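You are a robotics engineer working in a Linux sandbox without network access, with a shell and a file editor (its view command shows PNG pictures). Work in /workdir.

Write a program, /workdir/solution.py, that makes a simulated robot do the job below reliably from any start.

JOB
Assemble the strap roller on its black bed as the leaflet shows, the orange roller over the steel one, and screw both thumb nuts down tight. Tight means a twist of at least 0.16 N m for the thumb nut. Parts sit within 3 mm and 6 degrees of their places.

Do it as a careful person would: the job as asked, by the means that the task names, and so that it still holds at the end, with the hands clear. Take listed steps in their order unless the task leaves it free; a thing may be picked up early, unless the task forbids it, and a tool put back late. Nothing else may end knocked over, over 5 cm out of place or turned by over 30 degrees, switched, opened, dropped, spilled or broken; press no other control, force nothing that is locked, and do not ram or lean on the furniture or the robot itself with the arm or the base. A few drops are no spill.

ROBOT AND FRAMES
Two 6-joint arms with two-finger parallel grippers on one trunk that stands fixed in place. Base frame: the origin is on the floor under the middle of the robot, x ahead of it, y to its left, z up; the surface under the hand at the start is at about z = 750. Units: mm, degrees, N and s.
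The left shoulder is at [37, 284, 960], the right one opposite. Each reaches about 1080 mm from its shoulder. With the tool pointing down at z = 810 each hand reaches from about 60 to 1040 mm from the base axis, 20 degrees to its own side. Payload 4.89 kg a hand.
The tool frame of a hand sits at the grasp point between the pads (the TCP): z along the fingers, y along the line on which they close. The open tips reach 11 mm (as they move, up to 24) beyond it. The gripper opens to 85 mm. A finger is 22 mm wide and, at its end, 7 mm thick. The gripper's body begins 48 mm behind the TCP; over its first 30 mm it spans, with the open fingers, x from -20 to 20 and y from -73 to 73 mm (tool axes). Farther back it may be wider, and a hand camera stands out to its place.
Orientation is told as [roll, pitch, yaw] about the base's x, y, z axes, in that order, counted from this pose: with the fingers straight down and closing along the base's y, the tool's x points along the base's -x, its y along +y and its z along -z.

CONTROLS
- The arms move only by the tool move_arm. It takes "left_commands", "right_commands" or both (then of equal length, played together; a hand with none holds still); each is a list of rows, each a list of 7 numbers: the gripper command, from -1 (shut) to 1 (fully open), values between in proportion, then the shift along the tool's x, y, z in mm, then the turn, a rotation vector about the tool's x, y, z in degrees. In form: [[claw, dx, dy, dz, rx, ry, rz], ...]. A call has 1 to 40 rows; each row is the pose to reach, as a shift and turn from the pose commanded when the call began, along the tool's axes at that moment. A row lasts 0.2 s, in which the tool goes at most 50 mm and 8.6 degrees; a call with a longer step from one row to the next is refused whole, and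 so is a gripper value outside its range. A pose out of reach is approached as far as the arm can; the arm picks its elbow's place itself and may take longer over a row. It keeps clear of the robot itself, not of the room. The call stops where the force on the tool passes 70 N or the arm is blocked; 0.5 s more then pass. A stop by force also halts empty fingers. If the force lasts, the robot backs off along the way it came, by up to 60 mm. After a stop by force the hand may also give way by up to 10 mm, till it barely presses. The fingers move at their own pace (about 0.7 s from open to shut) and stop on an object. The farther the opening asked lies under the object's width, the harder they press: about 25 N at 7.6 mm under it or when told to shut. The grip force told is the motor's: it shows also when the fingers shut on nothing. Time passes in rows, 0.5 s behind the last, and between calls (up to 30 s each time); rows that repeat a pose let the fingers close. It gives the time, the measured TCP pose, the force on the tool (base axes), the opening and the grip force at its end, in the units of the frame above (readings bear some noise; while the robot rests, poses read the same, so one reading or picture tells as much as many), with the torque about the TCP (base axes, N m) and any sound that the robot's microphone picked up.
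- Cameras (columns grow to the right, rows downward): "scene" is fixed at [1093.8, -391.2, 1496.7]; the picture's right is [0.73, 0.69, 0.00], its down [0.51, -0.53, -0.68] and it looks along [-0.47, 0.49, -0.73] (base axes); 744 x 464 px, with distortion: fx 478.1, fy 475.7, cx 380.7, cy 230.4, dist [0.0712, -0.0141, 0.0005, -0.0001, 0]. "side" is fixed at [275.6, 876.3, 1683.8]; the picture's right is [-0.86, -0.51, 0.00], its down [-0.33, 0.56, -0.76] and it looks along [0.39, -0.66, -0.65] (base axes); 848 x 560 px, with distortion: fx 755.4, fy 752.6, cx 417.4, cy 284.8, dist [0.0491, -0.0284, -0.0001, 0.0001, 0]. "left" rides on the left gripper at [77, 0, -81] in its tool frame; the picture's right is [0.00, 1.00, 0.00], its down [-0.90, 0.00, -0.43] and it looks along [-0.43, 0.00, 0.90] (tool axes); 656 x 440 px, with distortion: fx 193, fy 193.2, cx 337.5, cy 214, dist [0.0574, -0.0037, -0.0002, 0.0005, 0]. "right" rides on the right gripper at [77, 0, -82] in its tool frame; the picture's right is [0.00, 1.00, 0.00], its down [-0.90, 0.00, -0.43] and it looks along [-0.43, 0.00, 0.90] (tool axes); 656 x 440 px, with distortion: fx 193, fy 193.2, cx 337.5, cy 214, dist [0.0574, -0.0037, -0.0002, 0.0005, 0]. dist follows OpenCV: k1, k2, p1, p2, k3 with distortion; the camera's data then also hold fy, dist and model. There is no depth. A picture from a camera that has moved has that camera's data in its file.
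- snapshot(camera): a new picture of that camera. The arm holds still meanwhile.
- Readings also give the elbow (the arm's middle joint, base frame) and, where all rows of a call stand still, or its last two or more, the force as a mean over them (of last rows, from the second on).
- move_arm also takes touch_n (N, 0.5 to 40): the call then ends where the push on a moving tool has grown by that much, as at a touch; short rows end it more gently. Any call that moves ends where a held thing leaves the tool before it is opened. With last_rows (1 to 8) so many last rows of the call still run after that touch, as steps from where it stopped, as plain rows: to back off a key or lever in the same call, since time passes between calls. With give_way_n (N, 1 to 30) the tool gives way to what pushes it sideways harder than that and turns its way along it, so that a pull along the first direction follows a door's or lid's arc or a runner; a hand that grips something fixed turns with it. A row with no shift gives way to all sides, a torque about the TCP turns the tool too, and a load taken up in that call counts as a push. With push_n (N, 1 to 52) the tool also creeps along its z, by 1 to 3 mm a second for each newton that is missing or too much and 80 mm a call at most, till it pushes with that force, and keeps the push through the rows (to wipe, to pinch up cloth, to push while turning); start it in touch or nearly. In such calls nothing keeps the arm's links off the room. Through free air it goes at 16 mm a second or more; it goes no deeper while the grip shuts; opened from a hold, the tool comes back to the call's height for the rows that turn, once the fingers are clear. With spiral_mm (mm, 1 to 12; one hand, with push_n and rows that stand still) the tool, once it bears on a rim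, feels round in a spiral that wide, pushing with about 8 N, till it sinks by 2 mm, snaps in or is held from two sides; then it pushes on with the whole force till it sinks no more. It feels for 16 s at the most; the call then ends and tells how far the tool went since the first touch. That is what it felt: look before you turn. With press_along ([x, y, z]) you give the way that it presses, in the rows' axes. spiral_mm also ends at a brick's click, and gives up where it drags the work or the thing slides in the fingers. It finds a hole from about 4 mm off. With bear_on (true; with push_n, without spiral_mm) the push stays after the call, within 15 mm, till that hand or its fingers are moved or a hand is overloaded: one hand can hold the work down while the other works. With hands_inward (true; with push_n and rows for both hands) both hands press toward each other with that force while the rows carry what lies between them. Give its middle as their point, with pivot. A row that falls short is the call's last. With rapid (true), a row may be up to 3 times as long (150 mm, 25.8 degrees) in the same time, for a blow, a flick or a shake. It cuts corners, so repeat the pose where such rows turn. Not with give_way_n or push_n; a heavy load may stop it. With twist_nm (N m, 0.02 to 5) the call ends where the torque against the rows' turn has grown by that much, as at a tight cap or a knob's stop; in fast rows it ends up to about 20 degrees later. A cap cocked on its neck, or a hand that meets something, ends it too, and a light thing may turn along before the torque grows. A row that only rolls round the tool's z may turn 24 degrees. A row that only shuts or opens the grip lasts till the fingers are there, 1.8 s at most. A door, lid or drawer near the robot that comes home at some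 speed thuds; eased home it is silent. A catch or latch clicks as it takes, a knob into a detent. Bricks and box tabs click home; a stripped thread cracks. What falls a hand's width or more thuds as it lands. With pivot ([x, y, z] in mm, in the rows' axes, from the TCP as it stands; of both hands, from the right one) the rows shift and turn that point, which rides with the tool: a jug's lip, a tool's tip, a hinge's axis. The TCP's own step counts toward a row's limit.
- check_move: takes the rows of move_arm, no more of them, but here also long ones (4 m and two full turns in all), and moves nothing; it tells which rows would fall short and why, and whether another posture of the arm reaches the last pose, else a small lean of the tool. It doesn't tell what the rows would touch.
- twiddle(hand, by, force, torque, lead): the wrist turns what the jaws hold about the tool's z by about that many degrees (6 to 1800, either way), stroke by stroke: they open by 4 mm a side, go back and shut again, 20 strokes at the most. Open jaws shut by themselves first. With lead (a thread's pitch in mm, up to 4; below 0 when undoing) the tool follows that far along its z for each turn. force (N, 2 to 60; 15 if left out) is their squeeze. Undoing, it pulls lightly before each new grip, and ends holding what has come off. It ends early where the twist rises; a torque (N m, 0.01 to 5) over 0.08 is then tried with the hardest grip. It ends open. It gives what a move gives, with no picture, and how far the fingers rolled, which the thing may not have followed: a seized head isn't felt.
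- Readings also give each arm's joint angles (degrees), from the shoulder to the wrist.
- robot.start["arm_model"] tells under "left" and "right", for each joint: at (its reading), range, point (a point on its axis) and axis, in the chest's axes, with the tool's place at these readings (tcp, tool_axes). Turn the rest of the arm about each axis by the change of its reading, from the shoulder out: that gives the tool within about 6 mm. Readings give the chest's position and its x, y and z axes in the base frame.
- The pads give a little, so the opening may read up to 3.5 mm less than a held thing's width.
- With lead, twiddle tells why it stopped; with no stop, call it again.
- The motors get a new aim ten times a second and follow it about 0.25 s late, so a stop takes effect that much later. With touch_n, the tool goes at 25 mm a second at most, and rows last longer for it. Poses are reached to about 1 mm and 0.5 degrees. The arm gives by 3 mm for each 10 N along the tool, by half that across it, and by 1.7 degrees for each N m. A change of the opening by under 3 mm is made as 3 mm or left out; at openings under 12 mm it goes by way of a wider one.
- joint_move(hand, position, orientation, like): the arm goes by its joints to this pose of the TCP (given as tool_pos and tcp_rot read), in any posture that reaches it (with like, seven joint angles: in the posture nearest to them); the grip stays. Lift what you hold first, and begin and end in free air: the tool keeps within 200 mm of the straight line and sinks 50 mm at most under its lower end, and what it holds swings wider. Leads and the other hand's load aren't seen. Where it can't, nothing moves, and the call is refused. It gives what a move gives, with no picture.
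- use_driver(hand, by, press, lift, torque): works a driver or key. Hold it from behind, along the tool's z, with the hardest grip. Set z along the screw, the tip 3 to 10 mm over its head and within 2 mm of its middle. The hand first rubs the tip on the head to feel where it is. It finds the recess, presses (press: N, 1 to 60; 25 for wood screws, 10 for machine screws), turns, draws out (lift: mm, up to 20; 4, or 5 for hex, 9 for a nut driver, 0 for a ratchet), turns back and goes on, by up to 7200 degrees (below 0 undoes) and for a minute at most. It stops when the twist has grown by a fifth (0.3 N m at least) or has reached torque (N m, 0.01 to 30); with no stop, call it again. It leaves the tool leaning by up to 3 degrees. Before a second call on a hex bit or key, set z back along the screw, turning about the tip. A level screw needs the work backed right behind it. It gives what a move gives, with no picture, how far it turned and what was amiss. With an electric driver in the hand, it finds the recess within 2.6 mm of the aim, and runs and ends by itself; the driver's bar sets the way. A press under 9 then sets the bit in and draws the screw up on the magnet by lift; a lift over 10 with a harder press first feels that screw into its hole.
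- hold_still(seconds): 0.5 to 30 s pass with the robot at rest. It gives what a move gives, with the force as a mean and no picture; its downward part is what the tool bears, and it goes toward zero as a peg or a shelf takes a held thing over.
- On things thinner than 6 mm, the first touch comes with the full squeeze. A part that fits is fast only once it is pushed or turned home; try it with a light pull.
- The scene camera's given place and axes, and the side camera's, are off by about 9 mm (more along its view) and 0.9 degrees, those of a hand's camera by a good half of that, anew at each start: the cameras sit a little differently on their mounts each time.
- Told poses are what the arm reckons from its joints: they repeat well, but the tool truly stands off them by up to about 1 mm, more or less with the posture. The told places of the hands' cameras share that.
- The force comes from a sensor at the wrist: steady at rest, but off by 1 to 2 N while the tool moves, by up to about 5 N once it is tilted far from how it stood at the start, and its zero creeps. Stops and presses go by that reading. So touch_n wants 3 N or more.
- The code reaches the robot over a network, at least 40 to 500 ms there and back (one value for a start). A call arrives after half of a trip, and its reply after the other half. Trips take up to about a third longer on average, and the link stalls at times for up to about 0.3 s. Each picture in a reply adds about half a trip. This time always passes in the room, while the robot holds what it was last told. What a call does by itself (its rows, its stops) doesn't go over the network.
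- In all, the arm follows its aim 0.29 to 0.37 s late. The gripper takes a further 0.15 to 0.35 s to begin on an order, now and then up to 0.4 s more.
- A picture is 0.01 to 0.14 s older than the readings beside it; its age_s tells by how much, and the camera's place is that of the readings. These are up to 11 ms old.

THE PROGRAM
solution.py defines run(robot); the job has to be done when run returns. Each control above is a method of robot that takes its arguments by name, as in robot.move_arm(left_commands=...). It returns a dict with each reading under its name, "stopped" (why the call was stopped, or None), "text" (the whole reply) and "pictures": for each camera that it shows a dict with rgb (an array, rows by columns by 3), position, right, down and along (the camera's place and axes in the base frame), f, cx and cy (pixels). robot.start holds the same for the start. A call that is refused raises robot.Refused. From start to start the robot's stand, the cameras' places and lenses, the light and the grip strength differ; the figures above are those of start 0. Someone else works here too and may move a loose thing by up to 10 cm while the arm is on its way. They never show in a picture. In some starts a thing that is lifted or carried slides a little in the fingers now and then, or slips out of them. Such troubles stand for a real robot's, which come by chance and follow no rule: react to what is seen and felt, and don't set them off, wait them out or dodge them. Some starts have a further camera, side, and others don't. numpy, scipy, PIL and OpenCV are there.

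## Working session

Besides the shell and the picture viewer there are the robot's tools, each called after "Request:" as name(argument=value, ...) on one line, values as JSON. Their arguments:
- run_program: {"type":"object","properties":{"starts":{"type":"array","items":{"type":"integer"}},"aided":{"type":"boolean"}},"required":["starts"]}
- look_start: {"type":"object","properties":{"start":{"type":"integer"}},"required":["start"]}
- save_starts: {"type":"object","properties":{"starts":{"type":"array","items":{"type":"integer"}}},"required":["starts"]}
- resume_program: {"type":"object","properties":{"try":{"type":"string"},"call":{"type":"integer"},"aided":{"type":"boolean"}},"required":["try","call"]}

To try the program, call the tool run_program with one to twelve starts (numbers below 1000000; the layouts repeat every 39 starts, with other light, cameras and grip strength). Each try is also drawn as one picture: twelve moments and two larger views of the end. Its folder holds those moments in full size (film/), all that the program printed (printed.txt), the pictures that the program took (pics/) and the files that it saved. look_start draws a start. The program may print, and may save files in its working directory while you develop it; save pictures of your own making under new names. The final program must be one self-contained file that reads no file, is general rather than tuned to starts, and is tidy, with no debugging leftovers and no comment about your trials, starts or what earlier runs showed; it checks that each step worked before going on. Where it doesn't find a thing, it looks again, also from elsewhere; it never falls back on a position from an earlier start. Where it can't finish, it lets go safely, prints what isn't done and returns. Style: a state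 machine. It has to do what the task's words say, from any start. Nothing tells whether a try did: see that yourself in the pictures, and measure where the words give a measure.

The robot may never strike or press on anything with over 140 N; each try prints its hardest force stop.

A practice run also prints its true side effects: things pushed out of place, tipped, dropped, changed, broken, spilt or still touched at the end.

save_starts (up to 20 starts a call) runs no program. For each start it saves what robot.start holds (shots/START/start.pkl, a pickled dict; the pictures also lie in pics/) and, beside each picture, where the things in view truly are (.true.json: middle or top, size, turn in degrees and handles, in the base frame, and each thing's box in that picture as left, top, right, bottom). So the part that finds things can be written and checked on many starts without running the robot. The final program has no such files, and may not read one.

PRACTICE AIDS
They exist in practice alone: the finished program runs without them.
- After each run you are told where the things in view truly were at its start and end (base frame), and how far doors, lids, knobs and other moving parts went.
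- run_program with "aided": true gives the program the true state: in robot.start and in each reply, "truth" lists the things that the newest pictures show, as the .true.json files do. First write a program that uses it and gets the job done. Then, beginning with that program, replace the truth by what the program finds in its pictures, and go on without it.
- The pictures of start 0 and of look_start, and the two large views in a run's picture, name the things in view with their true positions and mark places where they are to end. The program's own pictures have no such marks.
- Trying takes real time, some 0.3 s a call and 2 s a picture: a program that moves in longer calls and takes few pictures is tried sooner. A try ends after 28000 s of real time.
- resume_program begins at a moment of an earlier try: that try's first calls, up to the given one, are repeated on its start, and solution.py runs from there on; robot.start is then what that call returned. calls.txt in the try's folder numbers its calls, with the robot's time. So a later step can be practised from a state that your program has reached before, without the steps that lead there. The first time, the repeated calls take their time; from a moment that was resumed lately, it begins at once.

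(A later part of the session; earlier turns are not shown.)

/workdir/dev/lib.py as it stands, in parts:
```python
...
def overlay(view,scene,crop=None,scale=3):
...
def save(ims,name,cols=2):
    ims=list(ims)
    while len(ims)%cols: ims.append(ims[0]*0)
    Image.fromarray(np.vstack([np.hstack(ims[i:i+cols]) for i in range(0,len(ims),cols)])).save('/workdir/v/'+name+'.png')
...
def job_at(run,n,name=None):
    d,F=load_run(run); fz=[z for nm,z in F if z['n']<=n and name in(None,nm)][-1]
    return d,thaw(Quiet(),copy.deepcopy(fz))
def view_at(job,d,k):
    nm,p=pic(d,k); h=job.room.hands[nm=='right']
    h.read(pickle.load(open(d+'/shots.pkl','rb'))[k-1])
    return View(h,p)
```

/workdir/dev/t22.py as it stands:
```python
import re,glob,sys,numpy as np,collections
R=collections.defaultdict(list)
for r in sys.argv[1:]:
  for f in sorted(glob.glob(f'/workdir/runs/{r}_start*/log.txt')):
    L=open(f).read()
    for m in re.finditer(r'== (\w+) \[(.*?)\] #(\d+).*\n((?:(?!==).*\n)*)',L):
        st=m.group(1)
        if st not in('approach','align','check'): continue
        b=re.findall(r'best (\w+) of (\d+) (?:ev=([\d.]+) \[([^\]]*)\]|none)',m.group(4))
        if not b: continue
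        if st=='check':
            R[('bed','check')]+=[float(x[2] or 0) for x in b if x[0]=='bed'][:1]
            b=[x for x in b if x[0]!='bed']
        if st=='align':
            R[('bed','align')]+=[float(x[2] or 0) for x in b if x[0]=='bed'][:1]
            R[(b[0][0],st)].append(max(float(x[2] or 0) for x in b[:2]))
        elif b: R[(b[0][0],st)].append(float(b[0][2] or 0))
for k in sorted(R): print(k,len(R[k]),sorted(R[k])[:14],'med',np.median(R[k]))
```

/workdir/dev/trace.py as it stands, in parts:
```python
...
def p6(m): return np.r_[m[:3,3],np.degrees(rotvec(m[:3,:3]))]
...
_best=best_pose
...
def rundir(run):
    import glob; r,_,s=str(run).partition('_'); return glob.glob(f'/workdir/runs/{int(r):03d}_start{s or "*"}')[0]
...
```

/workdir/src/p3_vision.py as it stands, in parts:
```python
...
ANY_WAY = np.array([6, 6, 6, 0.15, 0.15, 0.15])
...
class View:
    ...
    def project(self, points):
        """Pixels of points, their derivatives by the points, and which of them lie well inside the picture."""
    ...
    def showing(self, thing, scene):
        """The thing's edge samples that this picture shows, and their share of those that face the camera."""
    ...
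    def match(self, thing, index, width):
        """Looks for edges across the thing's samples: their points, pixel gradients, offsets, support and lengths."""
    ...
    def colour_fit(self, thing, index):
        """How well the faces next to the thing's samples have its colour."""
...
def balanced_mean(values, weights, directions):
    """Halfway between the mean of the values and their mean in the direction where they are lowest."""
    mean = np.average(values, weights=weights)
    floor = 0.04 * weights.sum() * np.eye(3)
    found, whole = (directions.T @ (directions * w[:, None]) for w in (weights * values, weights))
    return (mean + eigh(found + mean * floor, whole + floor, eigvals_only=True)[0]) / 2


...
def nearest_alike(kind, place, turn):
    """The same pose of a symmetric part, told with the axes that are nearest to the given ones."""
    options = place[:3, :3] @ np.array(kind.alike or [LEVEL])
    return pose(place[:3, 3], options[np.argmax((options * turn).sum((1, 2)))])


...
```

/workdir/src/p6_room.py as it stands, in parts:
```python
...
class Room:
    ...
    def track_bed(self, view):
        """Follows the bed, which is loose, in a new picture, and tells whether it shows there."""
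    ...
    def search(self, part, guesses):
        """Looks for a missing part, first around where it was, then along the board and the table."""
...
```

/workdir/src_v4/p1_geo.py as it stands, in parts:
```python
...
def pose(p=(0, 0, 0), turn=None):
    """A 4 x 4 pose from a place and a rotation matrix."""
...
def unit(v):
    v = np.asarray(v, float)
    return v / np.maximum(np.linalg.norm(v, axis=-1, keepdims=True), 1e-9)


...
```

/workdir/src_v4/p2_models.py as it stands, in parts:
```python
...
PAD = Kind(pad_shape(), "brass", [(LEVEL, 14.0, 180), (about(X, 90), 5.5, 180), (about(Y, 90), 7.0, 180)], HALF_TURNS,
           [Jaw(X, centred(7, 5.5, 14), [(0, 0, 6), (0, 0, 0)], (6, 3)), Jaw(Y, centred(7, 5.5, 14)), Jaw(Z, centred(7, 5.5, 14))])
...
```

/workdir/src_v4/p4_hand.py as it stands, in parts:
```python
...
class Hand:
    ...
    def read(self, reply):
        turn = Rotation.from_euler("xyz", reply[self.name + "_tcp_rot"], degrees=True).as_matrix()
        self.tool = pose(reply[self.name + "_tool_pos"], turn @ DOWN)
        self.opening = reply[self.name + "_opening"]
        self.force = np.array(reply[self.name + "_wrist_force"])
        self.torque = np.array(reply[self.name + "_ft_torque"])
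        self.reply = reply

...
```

```bash
cd /workdir && grep -c "seat=False" runs/019_*/log.txt; grep -h "PLAN" runs/019_start5/log.txt | cut -c1-120; cat dev/ed.py; cat dev/t18.py; grep -h -A1 "TROUBLE" runs/020_*/log.txt | grep TROUBLE | sort | uniq -c
```

```text
runs/019_start10/log.txt:0
runs/019_start3/log.txt:0
runs/019_start4/log.txt:0
runs/019_start5/log.txt:1
runs/019_start6/log.txt:1
runs/019_start7/log.txt:1
runs/019_start8/log.txt:0
runs/019_start9/log.txt:2
  PLAN left cheek left w42.0 cost 4.1 lean 15 15 seat=True target [871.46  59.69 836.44   0.01   0.08   0.1 ] 0.3s
  PLAN right cheek right w34.0 cost 5.0 lean 8 7 seat=True target [872.21 -49.04 836.08   0.01  -0.04 179.82] 0.1s
  PLAN steel roller right w30.0 cost 6.2 lean 18 12 seat=True target [ 871.56    5.52  825.2    18.77    0.06 -178.95] 2
  PLAN orange roller right w30.0 cost 1.4 lean 3 7 seat=True target [871.61   5.92 855.2   -9.32   0.01 179.6 ] 0.1s
  PLAN left pressure pad left w14.0 cost 2.6 lean 3 3 seat=True target [871.52  49.52 876.18   0.03   0.05  -0.19] 0.2s
  PLAN right pressure pad right w14.0 cost 3.1 lean 7 8 seat=True target [872.72 -38.8  876.13   0.03  -0.05 179.9 ] 0.2
  PLAN bridge bar right w24.0 cost 3.4 lean 15 15 seat=True target [871.78   6.66 896.12 180.    -0.12  -0.07] 0.7s
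  PLAN left thumb nut right w29.0 cost 9.7 lean 7 8 seat=False target [809.09 145.7  782.57  -0.05   0.   120.06] 0.5s
  PLAN left thumb nut left w29.0 cost 1.8 lean 0 0 seat=True target [871.59  67.27 910.64   0.01   0.01  90.06] 0.1s
  PLAN right thumb nut right w29.0 cost 4.2 lean 3 3 seat=True target [871.51 -55.66 910.53   0.    -0.02 119.68] 0.1s
  PLAN left thumb nut left w29.0 cost 2.9 lean 0 0 seat=True target [872.43  66.89 910.51  -0.01  -0.02  89.39] 0.1s
  PLAN strap guide right w52.0 cost 1.4 lean 8 8 seat=True target [830.3    5.31 822.56   0.02  -0.02  -0.2 ] 0.2s
def sub(f,a,b):
    f=path(f); s=open(f).read(); assert s.count(a)==1,(f,a,s.count(a)); open(f,'w').write(s.replace(a,b))
def between(f,a,b,new):
    f=path(f); s=open(f).read(); assert s.count(a)==1,(f,a,s.count(a)); i=s.index(a); j=s.index(b,i); open(f,'w').write(s[:i]+new+s[j:])
def path(f):
    import glob; return glob.glob(f'/workdir/src/p{f}_*.py')[0] if isinstance(f,int) else f
# planner success for random rest poses
exec(open('dev/lib.py').read())
plan_transfer=_plan
rng=np.random.default_rng(int(sys.argv[1]))
start=pickle.load(open('shots/0/start.pkl','rb')); hands=[Hand(FakeRobot(start),n) for n in('left','right')]
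order=[0,1,2,3,4,5,6,7,8,None,9]
for si in (0,1,2,3,5,6,8,10):
    step=STEPS[si]; fails=[]; T=0; N=int(sys.argv[2])
    for n in range(N):
        li=rng.integers(8); sc=true_scene(BEDS[li]); B=sc[0].pose; parts=sc[2:]
        for k in range(si):
            if order[k] is not None: parts[order[k]].pose=B@STEPS[k].seat
        part=parts[order[si]]; others=bodies([t for t in sc if t is not part]); a=apply(inverse(B),part.pose[:3,3]); b=step.seat[:3,3]
        while True:
            p=a+(b-a)*rng.random()+rng.normal(size=3)*35
            z=0 if within(p[None],BOARD_X,BOARD_Y)[0] else -24
            if within(p[None],BED_X,BED_Y)[0]: z=25
            turn,h,_=step.kind.rests[rng.integers(len(step.kind.rests))]
            if step.kind in(STEEL,RUBBER): h=15
            if step.kind is BRIDGE and h==14: h=6
            hd=rng.uniform(0,360) if rng.random()<.5 else rng.normal()*15
            part.pose=B@pose([p[0],p[1],z+h],about(Z,hd)@turn)
            if step.kind.shape.body.at(raised(part.pose,1)).gap(others)>0: break
        t=time.time(); r=plan_transfer(part,step,B@step.seat,hands,B,others); T+=time.time()-t
        if not r: fails.append((int(li),p6(inverse(B)@part.pose).round().astype(int).tolist()))
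    print(step.name,len(fails),'of',N,f'{T/N:.1f}s',fails,flush=True)
     57   TROUBLE Trouble('the part has left the fingers')
      8   TROUBLE Trouble('the part has swung in the fingers')
      5   TROUBLE Trouble('the part is not in its seat')
```

```bash
cd /workdir && grep -E "^==|PLAN|TROUBLE|INJECT|TRUTH bridge" runs/020_start12/log.txt | awk '/bridge bar/{f=1} f' | cut -c1-170 | head -150
```

```text
== choose [bridge bar] #351 t=787.3
  PLAN bridge bar left w24.0 cost 0.9 lean 0 0 seat=True target [ 821.61  104.68  895.39 -179.97    0.25   -0.02] 0.1s
== approach [bridge bar] #351 t=787.3
== make_room [bridge bar] #355 t=793.0
== grasp [bridge bar] #355 t=793.0
== carry [bridge bar] #358 t=800.2
  INJECT drop bridge [ 786.67  -41.95  897.34 -179.89    0.23    0.03]
  TROUBLE Trouble('the part has left the fingers')
== recover [bridge bar] #361 t=806.4
== choose [bridge bar] #363 t=809.6
== search [bridge bar] #363 t=809.6
      TRUTH bridge bar (775.0, -44.0, 798.0) -86.0 90
== choose [bridge bar] #379 t=847.4
  PLAN none bridge bar
== drag [bridge bar] #379 t=847.4
== choose [bridge bar] #383 t=867.5
== search [bridge bar] #383 t=867.5
== choose [bridge bar] #398 t=900.3
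  PLAN none bridge bar
== drag [bridge bar] #398 t=900.3
== choose [bridge bar] #403 t=924.0
== search [bridge bar] #403 t=924.0
      TRUTH bridge bar (776.0, -46.0, 798.0) -85.0 90
== choose [bridge bar] #419 t=961.4
  PLAN none bridge bar
== drag [bridge bar] #419 t=961.4
== choose [bridge bar] #422 t=978.1
== search [bridge bar] #422 t=978.1
== choose [bridge bar] #437 t=1009.4
  PLAN none bridge bar
== drag [bridge bar] #437 t=1009.4
== choose [bridge bar] #442 t=1033.0
== search [bridge bar] #442 t=1033.0
      TRUTH bridge bar (776.0, -48.0, 798.0) -85.0 90
== choose [bridge bar] #458 t=1070.7
  PLAN none bridge bar
== drag [bridge bar] #458 t=1070.7
== choose [bridge bar] #462 t=1094.9
== search [bridge bar] #462 t=1094.9
      TRUTH bridge bar (776.0, -49.0, 797.0) -85.0 90
== choose [bridge bar] #477 t=1130.8
  PLAN none bridge bar
== drag [bridge bar] #477 t=1130.8
== choose [bridge bar] #482 t=1154.9
== search [bridge bar] #482 t=1154.9
      TRUTH bridge bar (779.0, -73.0, 786.0) -86.0 90
== choose [bridge bar] #498 t=1192.5
  PLAN none bridge bar
== drag [bridge bar] #498 t=1192.5
== choose [bridge bar] #503 t=1216.2
== search [bridge bar] #503 t=1216.2
      TRUTH bridge bar (780.0, -107.0, 786.0) -86.0 90
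== choose [bridge bar] #519 t=1253.9
  PLAN none bridge bar
== drag [bridge bar] #519 t=1253.9
== choose [bridge bar] #523 t=1277.2
== search [bridge bar] #523 t=1277.2
== choose [bridge bar] #538 t=1312.6
  PLAN none bridge bar
== drag [bridge bar] #538 t=1312.6
== choose [bridge bar] #543 t=1336.1
== finish [bridge bar] #543 t=1336.1
```

```bash
cd /workdir && grep -E "^==|PLAN|TROUBLE|INJECT|TRUTH bridge" runs/020_start15/log.txt | awk '/bridge bar/{f=1} f' | cut -c1-170 | head -60;  grep -E "^==|PLAN|TROUBLE|INJECT|TRUTH bridge" runs/020_start14/log.txt | awk '/bridge bar/{f=1} f' | cut -c1-170 | head -40
```

```text
== choose [bridge bar] #310 t=690.2
  PLAN bridge bar left w24.0 cost 0.9 lean 0 0 seat=True target [772.14 104.33 896.29 179.98  -0.19  -0.02] 0.1s
== approach [bridge bar] #310 t=690.2
== make_room [bridge bar] #315 t=701.6
== grasp [bridge bar] #315 t=701.6
== carry [bridge bar] #318 t=708.5
  TROUBLE Trouble('the part has left the fingers')
== recover [bridge bar] #319 t=710.3
== choose [bridge bar] #321 t=713.8
== search [bridge bar] #321 t=713.8
      TRUTH bridge bar (719.0, -96.0, 788.0) -94.0 0
== choose [bridge bar] #337 t=753.9
  PLAN none bridge bar
== drag [bridge bar] #337 t=753.9
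== choose [bridge bar] #341 t=775.7
== search [bridge bar] #341 t=775.7
== choose [bridge bar] #357 t=813.8
  PLAN bridge bar left w24.0 cost 2.9 lean 7 7 seat=True target [772.14 104.33 896.29 179.98  -0.19  -0.02] 0.6s
== approach [bridge bar] #357 t=813.8
== make_room [bridge bar] #362 t=831.6
== grasp [bridge bar] #362 t=831.6
== carry [bridge bar] #365 t=838.6
  TROUBLE Trouble('the part has left the fingers')
== recover [bridge bar] #366 t=841.3
== choose [bridge bar] #368 t=844.8
== search [bridge bar] #368 t=844.8
      TRUTH bridge bar (725.0, -66.0, 792.0) -102.0 91
== choose [bridge bar] #384 t=881.6
  PLAN none bridge bar
== drag [bridge bar] #384 t=881.6
== choose [bridge bar] #389 t=904.9
== search [bridge bar] #389 t=904.9
      TRUTH bridge bar (669.0, -60.0, 756.0) -93.0 180
== choose [bridge bar] #405 t=942.8
  PLAN none bridge bar
== drag [bridge bar] #405 t=942.8
== choose [bridge bar] #410 t=972.4
== search [bridge bar] #410 t=972.4
== choose [bridge bar] #426 t=1009.0
  PLAN bridge bar left w24.0 cost 3.1 lean 0 0 seat=True target [772.14 104.33 896.29 179.98  -0.19  -0.02] 0.7s
== approach [bridge bar] #426 t=1009.0
== make_room [bridge bar] #431 t=1027.3
== grasp [bridge bar] #431 t=1027.3
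== carry [bridge bar] #434 t=1034.4
== align [bridge bar] #435 t=1039.4
      TRUTH bridge bar (772.0, 65.0, 939.0) -90.0 180
== lower [bridge bar] #440 t=1045.3
== release [bridge bar] #441 t=1050.1
== check [bridge bar] #443 t=1053.4
      TRUTH bridge bar (772.0, 104.0, 896.0) -90.0 177
== choose [left thumb nut] #445 t=1054.6
  PLAN left thumb nut right w29.0 cost 7.7 lean 0 0 seat=False target [710.36 -31.13 782.75   0.05  -0.03 -90.03] 0.4s
== approach [left thumb nut] #445 t=1054.6
== make_room [left thumb nut] #450 t=1065.3
== grasp [left thumb nut] #450 t=1065.3
== carry [left thumb nut] #453 t=1072.3
== align [left thumb nut] #454 t=1075.9
  INJECT drop nut [709.46 -30.71 787.09  -0.09  -0.01 -89.76]
  TROUBLE Trouble('the part has left the fingers')
== recover [left thumb nut] #459 t=1081.7
== choose [bridge bar] #159 t=349.5
  PLAN bridge bar left w24.0 cost 1.9 lean 7 7 seat=True target [ 822.13   54.73  895.97   -0.15 -179.97   -0.03] 0.4s
== approach [bridge bar] #159 t=349.5
== make_room [bridge bar] #163 t=355.5
== grasp [bridge bar] #163 t=355.5
== carry [bridge bar] #166 t=362.7
  INJECT drop bridge [ 780.18 -112.68  854.06    0.3   179.96    0.14]
  TROUBLE Trouble('the part has left the fingers')
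== recover [bridge bar] #169 t=367.8
== choose [bridge bar] #171 t=371.0
== search [bridge bar] #171 t=371.0
      TRUTH bridge bar (776.0, -112.0, 785.0) -82.0 6
== choose [bridge bar] #187 t=409.1
  PLAN none bridge bar
== drag [bridge bar] #187 t=409.1
== choose [bridge bar] #191 t=433.3
== search [bridge bar] #191 t=433.3
== choose [bridge bar] #206 t=468.2
  PLAN bridge bar left w24.0 cost 1.8 lean 6 0 seat=True target [ 822.13   54.73  895.97 -179.98    0.15    0.04] 0.2s
== approach [bridge bar] #206 t=468.2
== make_room [bridge bar] #211 t=486.4
== grasp [bridge bar] #211 t=486.4
== carry [bridge bar] #214 t=493.6
== align [bridge bar] #215 t=497.9
      TRUTH bridge bar (822.0, 14.0, 940.0) -90.0 1
== lower [bridge bar] #220 t=504.0
== lower [bridge bar] #221 t=508.6
== release [bridge bar] #222 t=510.1
== check [bridge bar] #224 t=513.7
      TRUTH bridge bar (822.0, 55.0, 896.0) -90.0 1
== choose [left thumb nut] #226 t=514.9
  PLAN left thumb nut right w29.0 cost 7.7 lean 0 0 seat=False target [759.83 -80.75 782.4    0.01   0.01 -90.01] 0.4s
== approach [left thumb nut] #226 t=514.9
== make_room [left thumb nut] #231 t=526.1
== grasp [left thumb nut] #231 t=526.1
== carry [left thumb nut] #234 t=533.4
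  INJECT drop nut [ 842.84 -222.3   822.51    0.02    0.04  -79.5 ]
  TROUBLE Trouble('the part has left the fingers')
== recover [left thumb nut] #237 t=537.8
== choose [left thumb nut] #239 t=541.1
```

```bash
cd /workdir && python3 dev/t22.py 019 020 2>&1 | cut -c1-220 | head -60
```

```text
('bed', 'align') 148 [0.6, 0.61, 0.63, 0.63, 0.64, 0.65, 0.65, 0.65, 0.65, 0.65, 0.65, 0.66, 0.66, 0.66] med 0.73
('bed', 'check') 149 [0.57, 0.59, 0.59, 0.62, 0.62, 0.62, 0.64, 0.64, 0.64, 0.65, 0.65, 0.66, 0.66, 0.66] med 0.71
('bridge', 'align') 14 [0.7, 0.72, 0.73, 0.73, 0.74, 0.75, 0.75, 0.75, 0.75, 0.76, 0.77, 0.79, 0.79, 0.81] med 0.75
('bridge', 'approach') 21 [0.64, 0.66, 0.7, 0.71, 0.74, 0.74, 0.74, 0.76, 0.76, 0.77, 0.78, 0.78, 0.78, 0.79] med 0.78
('bridge', 'check') 14 [0.7, 0.7, 0.72, 0.72, 0.75, 0.76, 0.76, 0.77, 0.79, 0.79, 0.8, 0.81, 0.81, 0.81] med 0.765
('cheek', 'align') 36 [0.66, 0.7, 0.71, 0.72, 0.72, 0.73, 0.73, 0.73, 0.73, 0.73, 0.73, 0.74, 0.74, 0.75] med 0.76
('cheek', 'approach') 42 [0.57, 0.62, 0.63, 0.63, 0.65, 0.66, 0.66, 0.68, 0.68, 0.68, 0.69, 0.69, 0.69, 0.69] med 0.73
('cheek', 'check') 33 [0.62, 0.67, 0.67, 0.67, 0.67, 0.69, 0.69, 0.7, 0.71, 0.72, 0.72, 0.73, 0.74, 0.74] med 0.75
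('guide', 'align') 14 [0.31, 0.69, 0.7, 0.71, 0.72, 0.72, 0.73, 0.73, 0.73, 0.73, 0.74, 0.76, 0.76, 0.77] med 0.73
('guide', 'approach') 16 [0.47, 0.6, 0.7, 0.71, 0.72, 0.72, 0.72, 0.73, 0.73, 0.77, 0.77, 0.77, 0.77, 0.77] med 0.73
('guide', 'check') 10 [0.65, 0.69, 0.69, 0.7, 0.71, 0.72, 0.73, 0.74, 0.75, 0.77] med 0.715
('nut', 'align') 33 [0.65, 0.68, 0.68, 0.68, 0.68, 0.69, 0.7, 0.7, 0.7, 0.71, 0.71, 0.71, 0.72, 0.72] med 0.72
('nut', 'approach') 60 [0.61, 0.63, 0.66, 0.66, 0.68, 0.69, 0.69, 0.7, 0.7, 0.71, 0.71, 0.71, 0.71, 0.72] med 0.75
('nut', 'check') 49 [0.35, 0.6, 0.6, 0.62, 0.63, 0.63, 0.63, 0.65, 0.65, 0.66, 0.66, 0.66, 0.67, 0.68] med 0.72
('pad', 'align') 50 [0.46, 0.51, 0.57, 0.57, 0.57, 0.6, 0.62, 0.64, 0.65, 0.65, 0.65, 0.65, 0.67, 0.67] med 0.72
('pad', 'approach') 51 [0.0, 0.31, 0.31, 0.44, 0.46, 0.47, 0.47, 0.57, 0.59, 0.6, 0.61, 0.62, 0.63, 0.63] med 0.67
('pad', 'check') 34 [0.21, 0.27, 0.28, 0.29, 0.31, 0.31, 0.32, 0.37, 0.39, 0.42, 0.45, 0.45, 0.47, 0.47] med 0.6
('rubber', 'align') 15 [0.56, 0.58, 0.6, 0.62, 0.63, 0.63, 0.65, 0.65, 0.65, 0.66, 0.68, 0.68, 0.69, 0.69] med 0.65
('rubber', 'approach') 20 [0.6, 0.61, 0.63, 0.64, 0.64, 0.64, 0.64, 0.65, 0.66, 0.67, 0.67, 0.67, 0.68, 0.68] med 0.67
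('rubber', 'check') 13 [0.72, 0.73, 0.74, 0.74, 0.75, 0.77, 0.78, 0.78, 0.79, 0.79, 0.8, 0.82, 0.83] med 0.78
('steel', 'align') 16 [0.54, 0.56, 0.57, 0.57, 0.58, 0.62, 0.62, 0.63, 0.64, 0.64, 0.64, 0.66, 0.66, 0.68] med 0.635
('steel', 'approach') 21 [0.0, 0.48, 0.48, 0.49, 0.49, 0.52, 0.55, 0.56, 0.56, 0.57, 0.58, 0.58, 0.62, 0.64] med 0.58
('steel', 'check') 15 [0.61, 0.61, 0.65, 0.67, 0.71, 0.72, 0.72, 0.73, 0.73, 0.74, 0.76, 0.76, 0.78, 0.8] med 0.73
```

```bash
cd /workdir && for f in runs/019_*/log.txt runs/020_*/log.txt; do echo $f; awk '/^== /{s=$0} /best pad/ && s ~ /== check/ {print "   ", s, $0} /TRUTH brass/ && s ~ /== check/ {print "        ", $0} /CHECK.*pad/{print "        " $0}' $f | cut -c1-200; done | head -150
```

```text
runs/019_start10/log.txt
               TRUTH brass pressure pad (773.0, 97.0, 876.0) -90.0 0
    == check [left pressure pad] #155 t=333.3       best pad of 1 ev=0.69 [772.69  97.18 875.74   0.39   0.54 179.6 ] d=[-0.11 -0.28 -0.51 -0.25  0.34 -0.23]
              CHECK left pressure pad off [ 0.27 -0.71 -0.29  0.05  0.04 -0.21] seated True
               TRUTH brass pressure pad (772.0, 12.0, 876.0) -89.0 0
    == check [right pressure pad] #173 t=368.6       best pad of 1 ev=0.74 [772.17  11.44 876.42  -0.36  -0.02   0.06] d=[-0.09  0.05  0.23 -0.23 -0.23  0.01]
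              CHECK right pressure pad off [ 0.07 -0.17  0.06  0.01 -0.    0.09] seated True
               TRUTH brass pressure pad (772.0, 97.0, 876.0) -90.0 0
runs/019_start3/log.txt
               TRUTH brass pressure pad (823.0, 198.0, 876.0) 90.0 0
    == check [left pressure pad] #142 t=326.5       best pad of 1 ev=0.47 [ 822.13  196.18  875.89   -0.96    0.03 -179.54] d=[-0.5  -0.33 -0.1   0.06  0.57  0.64]
              CHECK left pressure pad off [ 0.05  0.42  0.11  0.04 -0.01 -0.04] seated True
               TRUTH brass pressure pad (822.0, 110.0, 881.0) 93.0 137
    == check [right pressure pad] #159 t=357.8       best pad of 1 ev=0.31 [821.86 111.56 873.55   0.22  -1.13  -0.18] d=[-1.24 -0.01  0.38  0.11 -0.95 -0.15]
runs/019_start4/log.txt
               TRUTH brass pressure pad (823.0, 148.0, 876.0) -90.0 1
    == check [left pressure pad] #145 t=297.8       best pad of 1 ev=0.63 [822.64 146.99 876.97  -0.41   0.2  179.58] d=[-0.03 -0.16  0.13  0.11 -0.38 -0.2 ]
              CHECK left pressure pad off [-0.11 -0.18 -0.11 -0.03 -0.05 -0.16] seated True
               TRUTH brass pressure pad (823.0, 147.0, 876.0) -89.0 0
               TRUTH brass pressure pad (823.0, 61.0, 882.0) 89.0 123
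    == check [right pressure pad] #166 t=346.8       best pad of 1 ev=0.28 [822.89  62.1  873.25   0.34  -0.26   0.18] d=[-0.04 -0.07  0.29  0.08 -0.09 -0.33]
runs/019_start5/log.txt
               TRUTH brass pressure pad (873.0, 47.0, 876.0) -89.0 2
    == check [left pressure pad] #145 t=305.7       best pad of 1 ev=0.45 [873.18  47.15 876.77  -0.02   0.39   0.2 ] d=[ 1.06  0.04 -0.08 -0.01  0.36  0.02]
              CHECK left pressure pad off [ 0.4  -0.12  0.06  0.01 -0.01 -0.15] seated True
               TRUTH brass pressure pad (873.0, -40.0, 876.0) -90.0 2
    == check [right pressure pad] #163 t=340.4       best pad of 1 ev=0.31 [871.8  -37.94 876.39   1.4   -0.19 179.32] d=[-0.15 -0.38  0.04  0.1   0.76 -0.49]
               TRUTH brass pressure pad (873.0, -39.0, 876.0) -91.0 1
               TRUTH brass pressure pad (872.0, -39.0, 876.0) -91.0 0
runs/019_start6/log.txt
               TRUTH brass pressure pad (822.0, 99.0, 876.0) -91.0 2
    == check [left pressure pad] #142 t=305.6       best pad of 1 ev=0.61 [821.48  97.62 876.46  -0.23  -0.69  -0.65] d=[-0.85 -0.01  0.04 -0.06 -0.6  -0.19]
              CHECK left pressure pad off [-0.85 -0.17 -0.12 -0.06 -0.02 -0.17] seated True
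               TRUTH brass pressure pad (822.0, 11.0, 881.0) 93.0 133
    == check [right pressure pad] #159 t=334.5       best pad of 1 ev=0.29 [821.97  12.01 873.3    0.29  -0.16  -0.35] d=[-0.16 -0.24  0.36  0.13 -0.29 -0.12]
runs/019_start7/log.txt
               TRUTH brass pressure pad (773.0, 147.0, 876.0) 91.0 0
    == check [left pressure pad] #138 t=363.7       best pad of 1 ev=0.45 [772.45 146.57 877.47  -0.02   0.86   0.89] d=[-0.57 -0.13 -0.05  0.05  0.9   0.8 ]
               TRUTH brass pressure pad (772.0, 147.0, 876.0) 91.0 0
               TRUTH brass pressure pad (772.0, 61.0, 876.0) -90.0 0
    == check [right pressure pad] #165 t=423.4       best pad of 1 ev=0.37 [772.58  61.71 876.21  -0.31  -0.78   0.01] d=[-0.01 -0.27 -0.09 -0.06 -0.57  0.01]
               TRUTH brass pressure pad (772.0, 146.0, 876.0) 90.0 0
runs/019_start8/log.txt
               TRUTH brass pressure pad (773.0, 198.0, 876.0) 90.0 0
    == check [left pressure pad] #138 t=339.1       best pad of 1 ev=0.61 [772.52 197.44 875.99  -0.53   0.07 179.7 ] d=[ 0.54 -0.09  0.09  0.05 -0.18 -0.14]
              CHECK left pressure pad off [ 0.04 -0.19 -0.05  0.04 -0.02 -0.1 ] seated True
               TRUTH brass pressure pad (772.0, 112.0, 878.0) 89.0 99
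    == check [right pressure pad] #159 t=391.3       best pad of 1 ev=0.32 [771.62 114.44 872.98  -0.04   0.25   0.69] d=[-0.48  0.43 -0.05 -0.17  0.02  0.11]
runs/019_start9/log.txt
               TRUTH brass pressure pad (872.0, 148.0, 876.0) -90.0 4
    == check [left pressure pad] #140 t=364.1       best pad of 1 ev=0.66 [870.94 147.1  876.5   -1.85   0.14 179.18] d=[-1.32  0.14 -0.07 -0.2  -1.03 -0.33]
              CHECK left pressure pad off [-1.05 -0.21 -0.24  0.01 -0.08  0.12] seated True
               TRUTH brass pressure pad (872.0, 62.0, 876.0) -90.0 1
    == check [right pressure pad] #157 t=398.8       best pad of 1 ev=0.71 [871.67  61.28 876.37  -0.32  -0.54  -0.38] d=[-0.2   0.13  0.01 -0.09 -0.42 -0.06]
              CHECK right pressure pad off [-0.07 -0.36  0.01  0.04  0.03 -0.25] seated True
               TRUTH brass pressure pad (873.0, 147.0, 876.0) -90.0 0
               TRUTH brass pressure pad (872.0, 61.0, 876.0) -90.0 0
runs/020_start11/log.txt
               TRUTH brass pressure pad (823.0, 199.0, 876.0) 90.0 1
    == check [left pressure pad] #281 t=643.9       best pad of 1 ev=0.39 [821.42 198.26 874.8   -0.01   0.19   0.51] d=[-1.26 -0.18 -0.08  0.05 -0.14  0.44]
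runs/020_start12/log.txt
               TRUTH brass pressure pad (823.0, 148.0, 876.0) -90.0 5
    == check [left pressure pad] #266 t=606.8       best pad of 1 ev=0.47 [ 823.22  148.    875.86   -1.09   -0.02 -179.93] d=[ 1.22  0.01 -0.15 -0.01  0.59  0.03]
              CHECK left pressure pad off [ 0.64  0.08 -0.05  0.01  0.03 -0.  ] seated True
               TRUTH brass pressure pad (759.0, -19.0, 781.0) -120.0 90
    == check [right pressure pad] #312 t=706.4       best pad of 1 ev=0.72 [ 758.71  -19.65  780.47 -111.15   28.91  110.3 ] d=[-1.03 -0.51  0.02 -0.    0.    0.41]
               TRUTH brass pressure pad (760.0, 244.0, 788.0) -30.0 0
    == check [right pressure pad] #331 t=752.1       best pad of 1 ev=0.67 [760.19 244.46 787.4    0.07   0.03  60.19] d=[-0.31 -0.17  0.01 -0.   -0.   -0.07]
               TRUTH brass pressure pad (822.0, 148.0, 876.0) -90.0 0
               TRUTH brass pressure pad (822.0, 62.0, 876.0) -90.0 1
    == check [right pressure pad] #349 t=786.1       best pad of 1 ev=0.76 [822.2   61.66 875.44   0.27   0.6    0.24] d=[ 0.13 -0.08  0.21  0.18  0.6   0.14]
              CHECK right pressure pad off [ 0.12 -0.21  0.06  0.03  0.04 -0.14] seated True
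runs/020_start13/log.txt
               TRUTH brass pressure pad (872.0, 48.0, 876.0) -90.0 2
    == check [left pressure pad] #209 t=501.4       best pad of 1 ev=0.27 [870.39  46.58 875.26  -0.31  -0.45   0.16] d=[-1.54 -0.14 -0.21 -0.01 -0.52  0.33]
               TRUTH brass pressure pad (872.0, -38.0, 876.0) -90.0 1
    == check [right pressure pad] #271 t=643.6       best pad of 1 ev=0.69 [871.85 -37.98 875.16   1.32  -0.01 178.99] d=[-0.02 -0.5  -0.3   0.05  0.88 -0.89]
              CHECK right pressure pad off [ 0.24 -0.14 -0.2  -0.   -0.   -0.36] seated True
               TRUTH brass pressure pad (871.0, -38.0, 876.0) -90.0 0
runs/020_start14/log.txt
               TRUTH brass pressure pad (822.0, 98.0, 876.0) -90.0 1
    == check [left pressure pad] #140 t=318.1       best pad of 1 ev=0.54 [821.22  98.07 877.24  -0.14  -0.29  -0.38] d=[-0.67  0.23 -0.08 -0.16 -0.2  -0.06]
              CHECK left pressure pad off [-0.52 -0.38 -0.01 -0.01 -0.02  0.17] seated True
               TRUTH brass pressure pad (822.0, 14.0, 876.0) -90.0 1
    == check [right pressure pad] #157 t=348.4       best pad of 1 ev=0.64 [822.39  12.28 875.03   0.41  -0.06  -0.08] d=[-0.25  0.41 -0.16  0.35 -0.11 -0.04]
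              CHECK right pressure pad off [ 0.08  0.3   0.09 -0.02  0.01 -0.03] seated True
runs/020_start15/log.txt
               TRUTH brass pressure pad (710.0, -19.0, 788.0) -150.0 180
    == check [right pressure pad] #291 t=658.6       best pad of 1 ev=0.71 [710.73 -19.58 788.61  -0.18   0.28 118.89] d=[-0.23 -0.47  0.02  0.    0.   -1.37]
               TRUTH brass pressure pad (773.0, 62.0, 876.0) -90.0 174
    == check [right pressure pad] #308 t=689.1       best pad of 1 ev=0.69 [773.83  61.34 876.4    0.13   0.59  -0.25] d=[ 1.38 -0.64 -0.48  0.19  0.73 -0.02]
              CHECK right pressure pad off [-0.08 -0.51 -0.02 -0.01  0.02  0.04] seated True
               TRUTH brass pressure pad (772.0, 148.0, 876.0) -90.0 3
               TRUTH brass pressure pad (772.0, 62.0, 876.0) -90.0 177
               TRUTH brass pressure pad (771.0, 62.0, 876.0) -90.0 179
runs/020_start16/log.txt
               TRUTH brass pressure pad (710.0, 295.0, 788.0) -180.0 0
    == check [left pressure pad] #332 t=791.2       best pad of 1 ev=0.77 [710.78 295.33 787.79 -13.48  12.98 -88.72] d=[ 0.79  0.46 -0.09  0.01 -0.    0.42]
               TRUTH brass pressure pad (773.0, 192.0, 875.0) 89.0 43
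    == check [left pressure pad] #414 t=946.3       best pad of 1 ev=0.42 [773.22 199.44 875.12  -0.66   0.41   0.21] d=[ 0.43  1.26  0.62 -0.78  0.5   0.05]
               TRUTH brass pressure pad (772.0, 191.0, 875.0) -91.0 76
    == check [left pressure pad] #453 t=1028.2       best pad of 1 ev=0.50 [773.37 194.51 881.8    0.25  -1.7  178.97] d=[-0.18 -2.14 -0.58  1.09  0.05 -0.09]
runs/020_start17/log.txt
               TRUTH brass pressure pad (873.0, 147.0, 876.0) -90.0 0
               TRUTH brass pressure pad (872.0, 62.0, 876.0) 89.0 0
    == check [right pressure pad] #314 t=740.2       best pad of 1 ev=0.63 [871.76  62.35 876.97  -0.29  -0.89   0.02] d=[ 0.13  0.05  0.   -0.03 -0.61  0.59]
              CHECK right pressure pad off [ 0.1   0.2   0.03 -0.02 -0.05  0.57] seated True
               TRUTH brass pressure pad (871.0, 62.0, 876.0) 89.0 0
runs/020_start19/log.txt
               TRUTH brass pressure pad (822.0, 188.0, 875.0) -1.0 90
    == check [left pressure pad] #199 t=455.5       best pad of 1 ev=0.21 [ 821.5   196.9   878.29    0.44    0.96 -179.86] d=[-0.15 -1.05 -0.24  0.37 -0.3  -0.12]
               TRUTH brass pressure pad (759.0, 294.0, 788.0) 61.0 0
    == check [left pressure pad] #269 t=622.5       best pad of 1 ev=0.73 [761.02 295.46 790.14   0.14  -0.09 -29.8 ] d=[0.31 0.23 0.01 0.   0.   0.18]
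               TRUTH brass pressure pad (822.0, 198.0, 876.0) -90.0 0
    == check [left pressure pad] #286 t=656.9       best pad of 1 ev=0.59 [822.37 198.48 877.77  -1.03   0.11 179.49] d=[-0.22  0.07  0.16  0.01 -0.63 -0.37]
              CHECK left pressure pad off [-0.12 -0.31 -0.12 -0.03 -0.03 -0.2 ] seated True
               TRUTH brass pressure pad (823.0, 198.0, 876.0) -91.0 1
               TRUTH brass pressure pad (824.0, 198.0, 876.0) -91.0 1
               TRUTH brass pressure pad (823.0, 112.0, 876.0) -91.0 1
```

```bash
cd /workdir && cat > dev/t30.py <<'E'
exec(open('dev/t24.py').read().split("if __name__")[0])
ims=[]
for run,n in (('19_5',163),('19_7',165),('20_11',281),('20_13',209),('19_3',142),('19_10',155)):
    L=open(rundir(run)+'/log.txt').read()
    k=int(re.search(r'== check \[[^\]]*\] #%d .*\n.*pic (\d+)'%n,L).group(1))
    d,job=job_at(run,n,'check'); v=view_at(job,d,k); rm=job.room; part=job.part
    rm.track_bed(v)
    seat=nearest_alike(PAD,job.seat,part.pose[:3,:3])
    sc,P=_best(part,[part.pose],[v],rm.things,ANY_WAY/6); sc2,P2=_best(part,[seat],[v],rm.things,ANY_WAY/6)
    part.pose=P2; idx,share=v.showing(part,rm.things)
    _,g,_,sup,ln=v.match(part,idx,0.8)
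    print(run,n,round(sc,2),round(sc2,2),'share',round(share,2),len(idx),'edges',balanced_mean(sup/(sup+.15),ln,unit(g)),'colour',v.colour_fit(part,idx),p6(P2))
    u=v.project(P2[None,:3,3])[0][0].astype(int); c=(u[0]-35,u[1]-35,u[0]+35,u[1]+35)
    ims+= [overlay(v,[],c,5),overlay(v,rm.things,c,5)]
save(ims,'padchk',4)
E
python3 dev/t30.py
```

```text
19_5 163 0.31 0.28 share 0.4 31 edges 0.4508102943044171 colour 0.22863607 [871.54 -37.23 875.87   1.3   -0.39 179.52]
19_7 165 0.37 0.37 share 0.51 39 edges 0.7157009667535672 colour 0.11413139 [772.4   62.07 875.75   0.13  -0.31  -0.03]
20_11 281 0.39 0.36 share 0.56 43 edges 0.4487844018617705 colour 0.40084192 [822.34 198.4  875.06  -0.05   0.63   0.28]
20_13 209 0.27 0.24 share 0.38 29 edges 0.3506624743219521 colour 0.2735914 [870.32  46.48 875.1   -0.03  -0.48   0.39]
19_3 142 0.47 0.44 share 0.57 44 edges 0.513575752756301 colour 0.4616766 [ 822.13  197.11  877.42   -0.87    0.17 -179.49]
19_10 155 0.69 0.69 share 0.74 57 edges 0.6970767218415046 colour 0.5869705 [772.54  97.48 875.44   0.9   -0.01 179.65]
```

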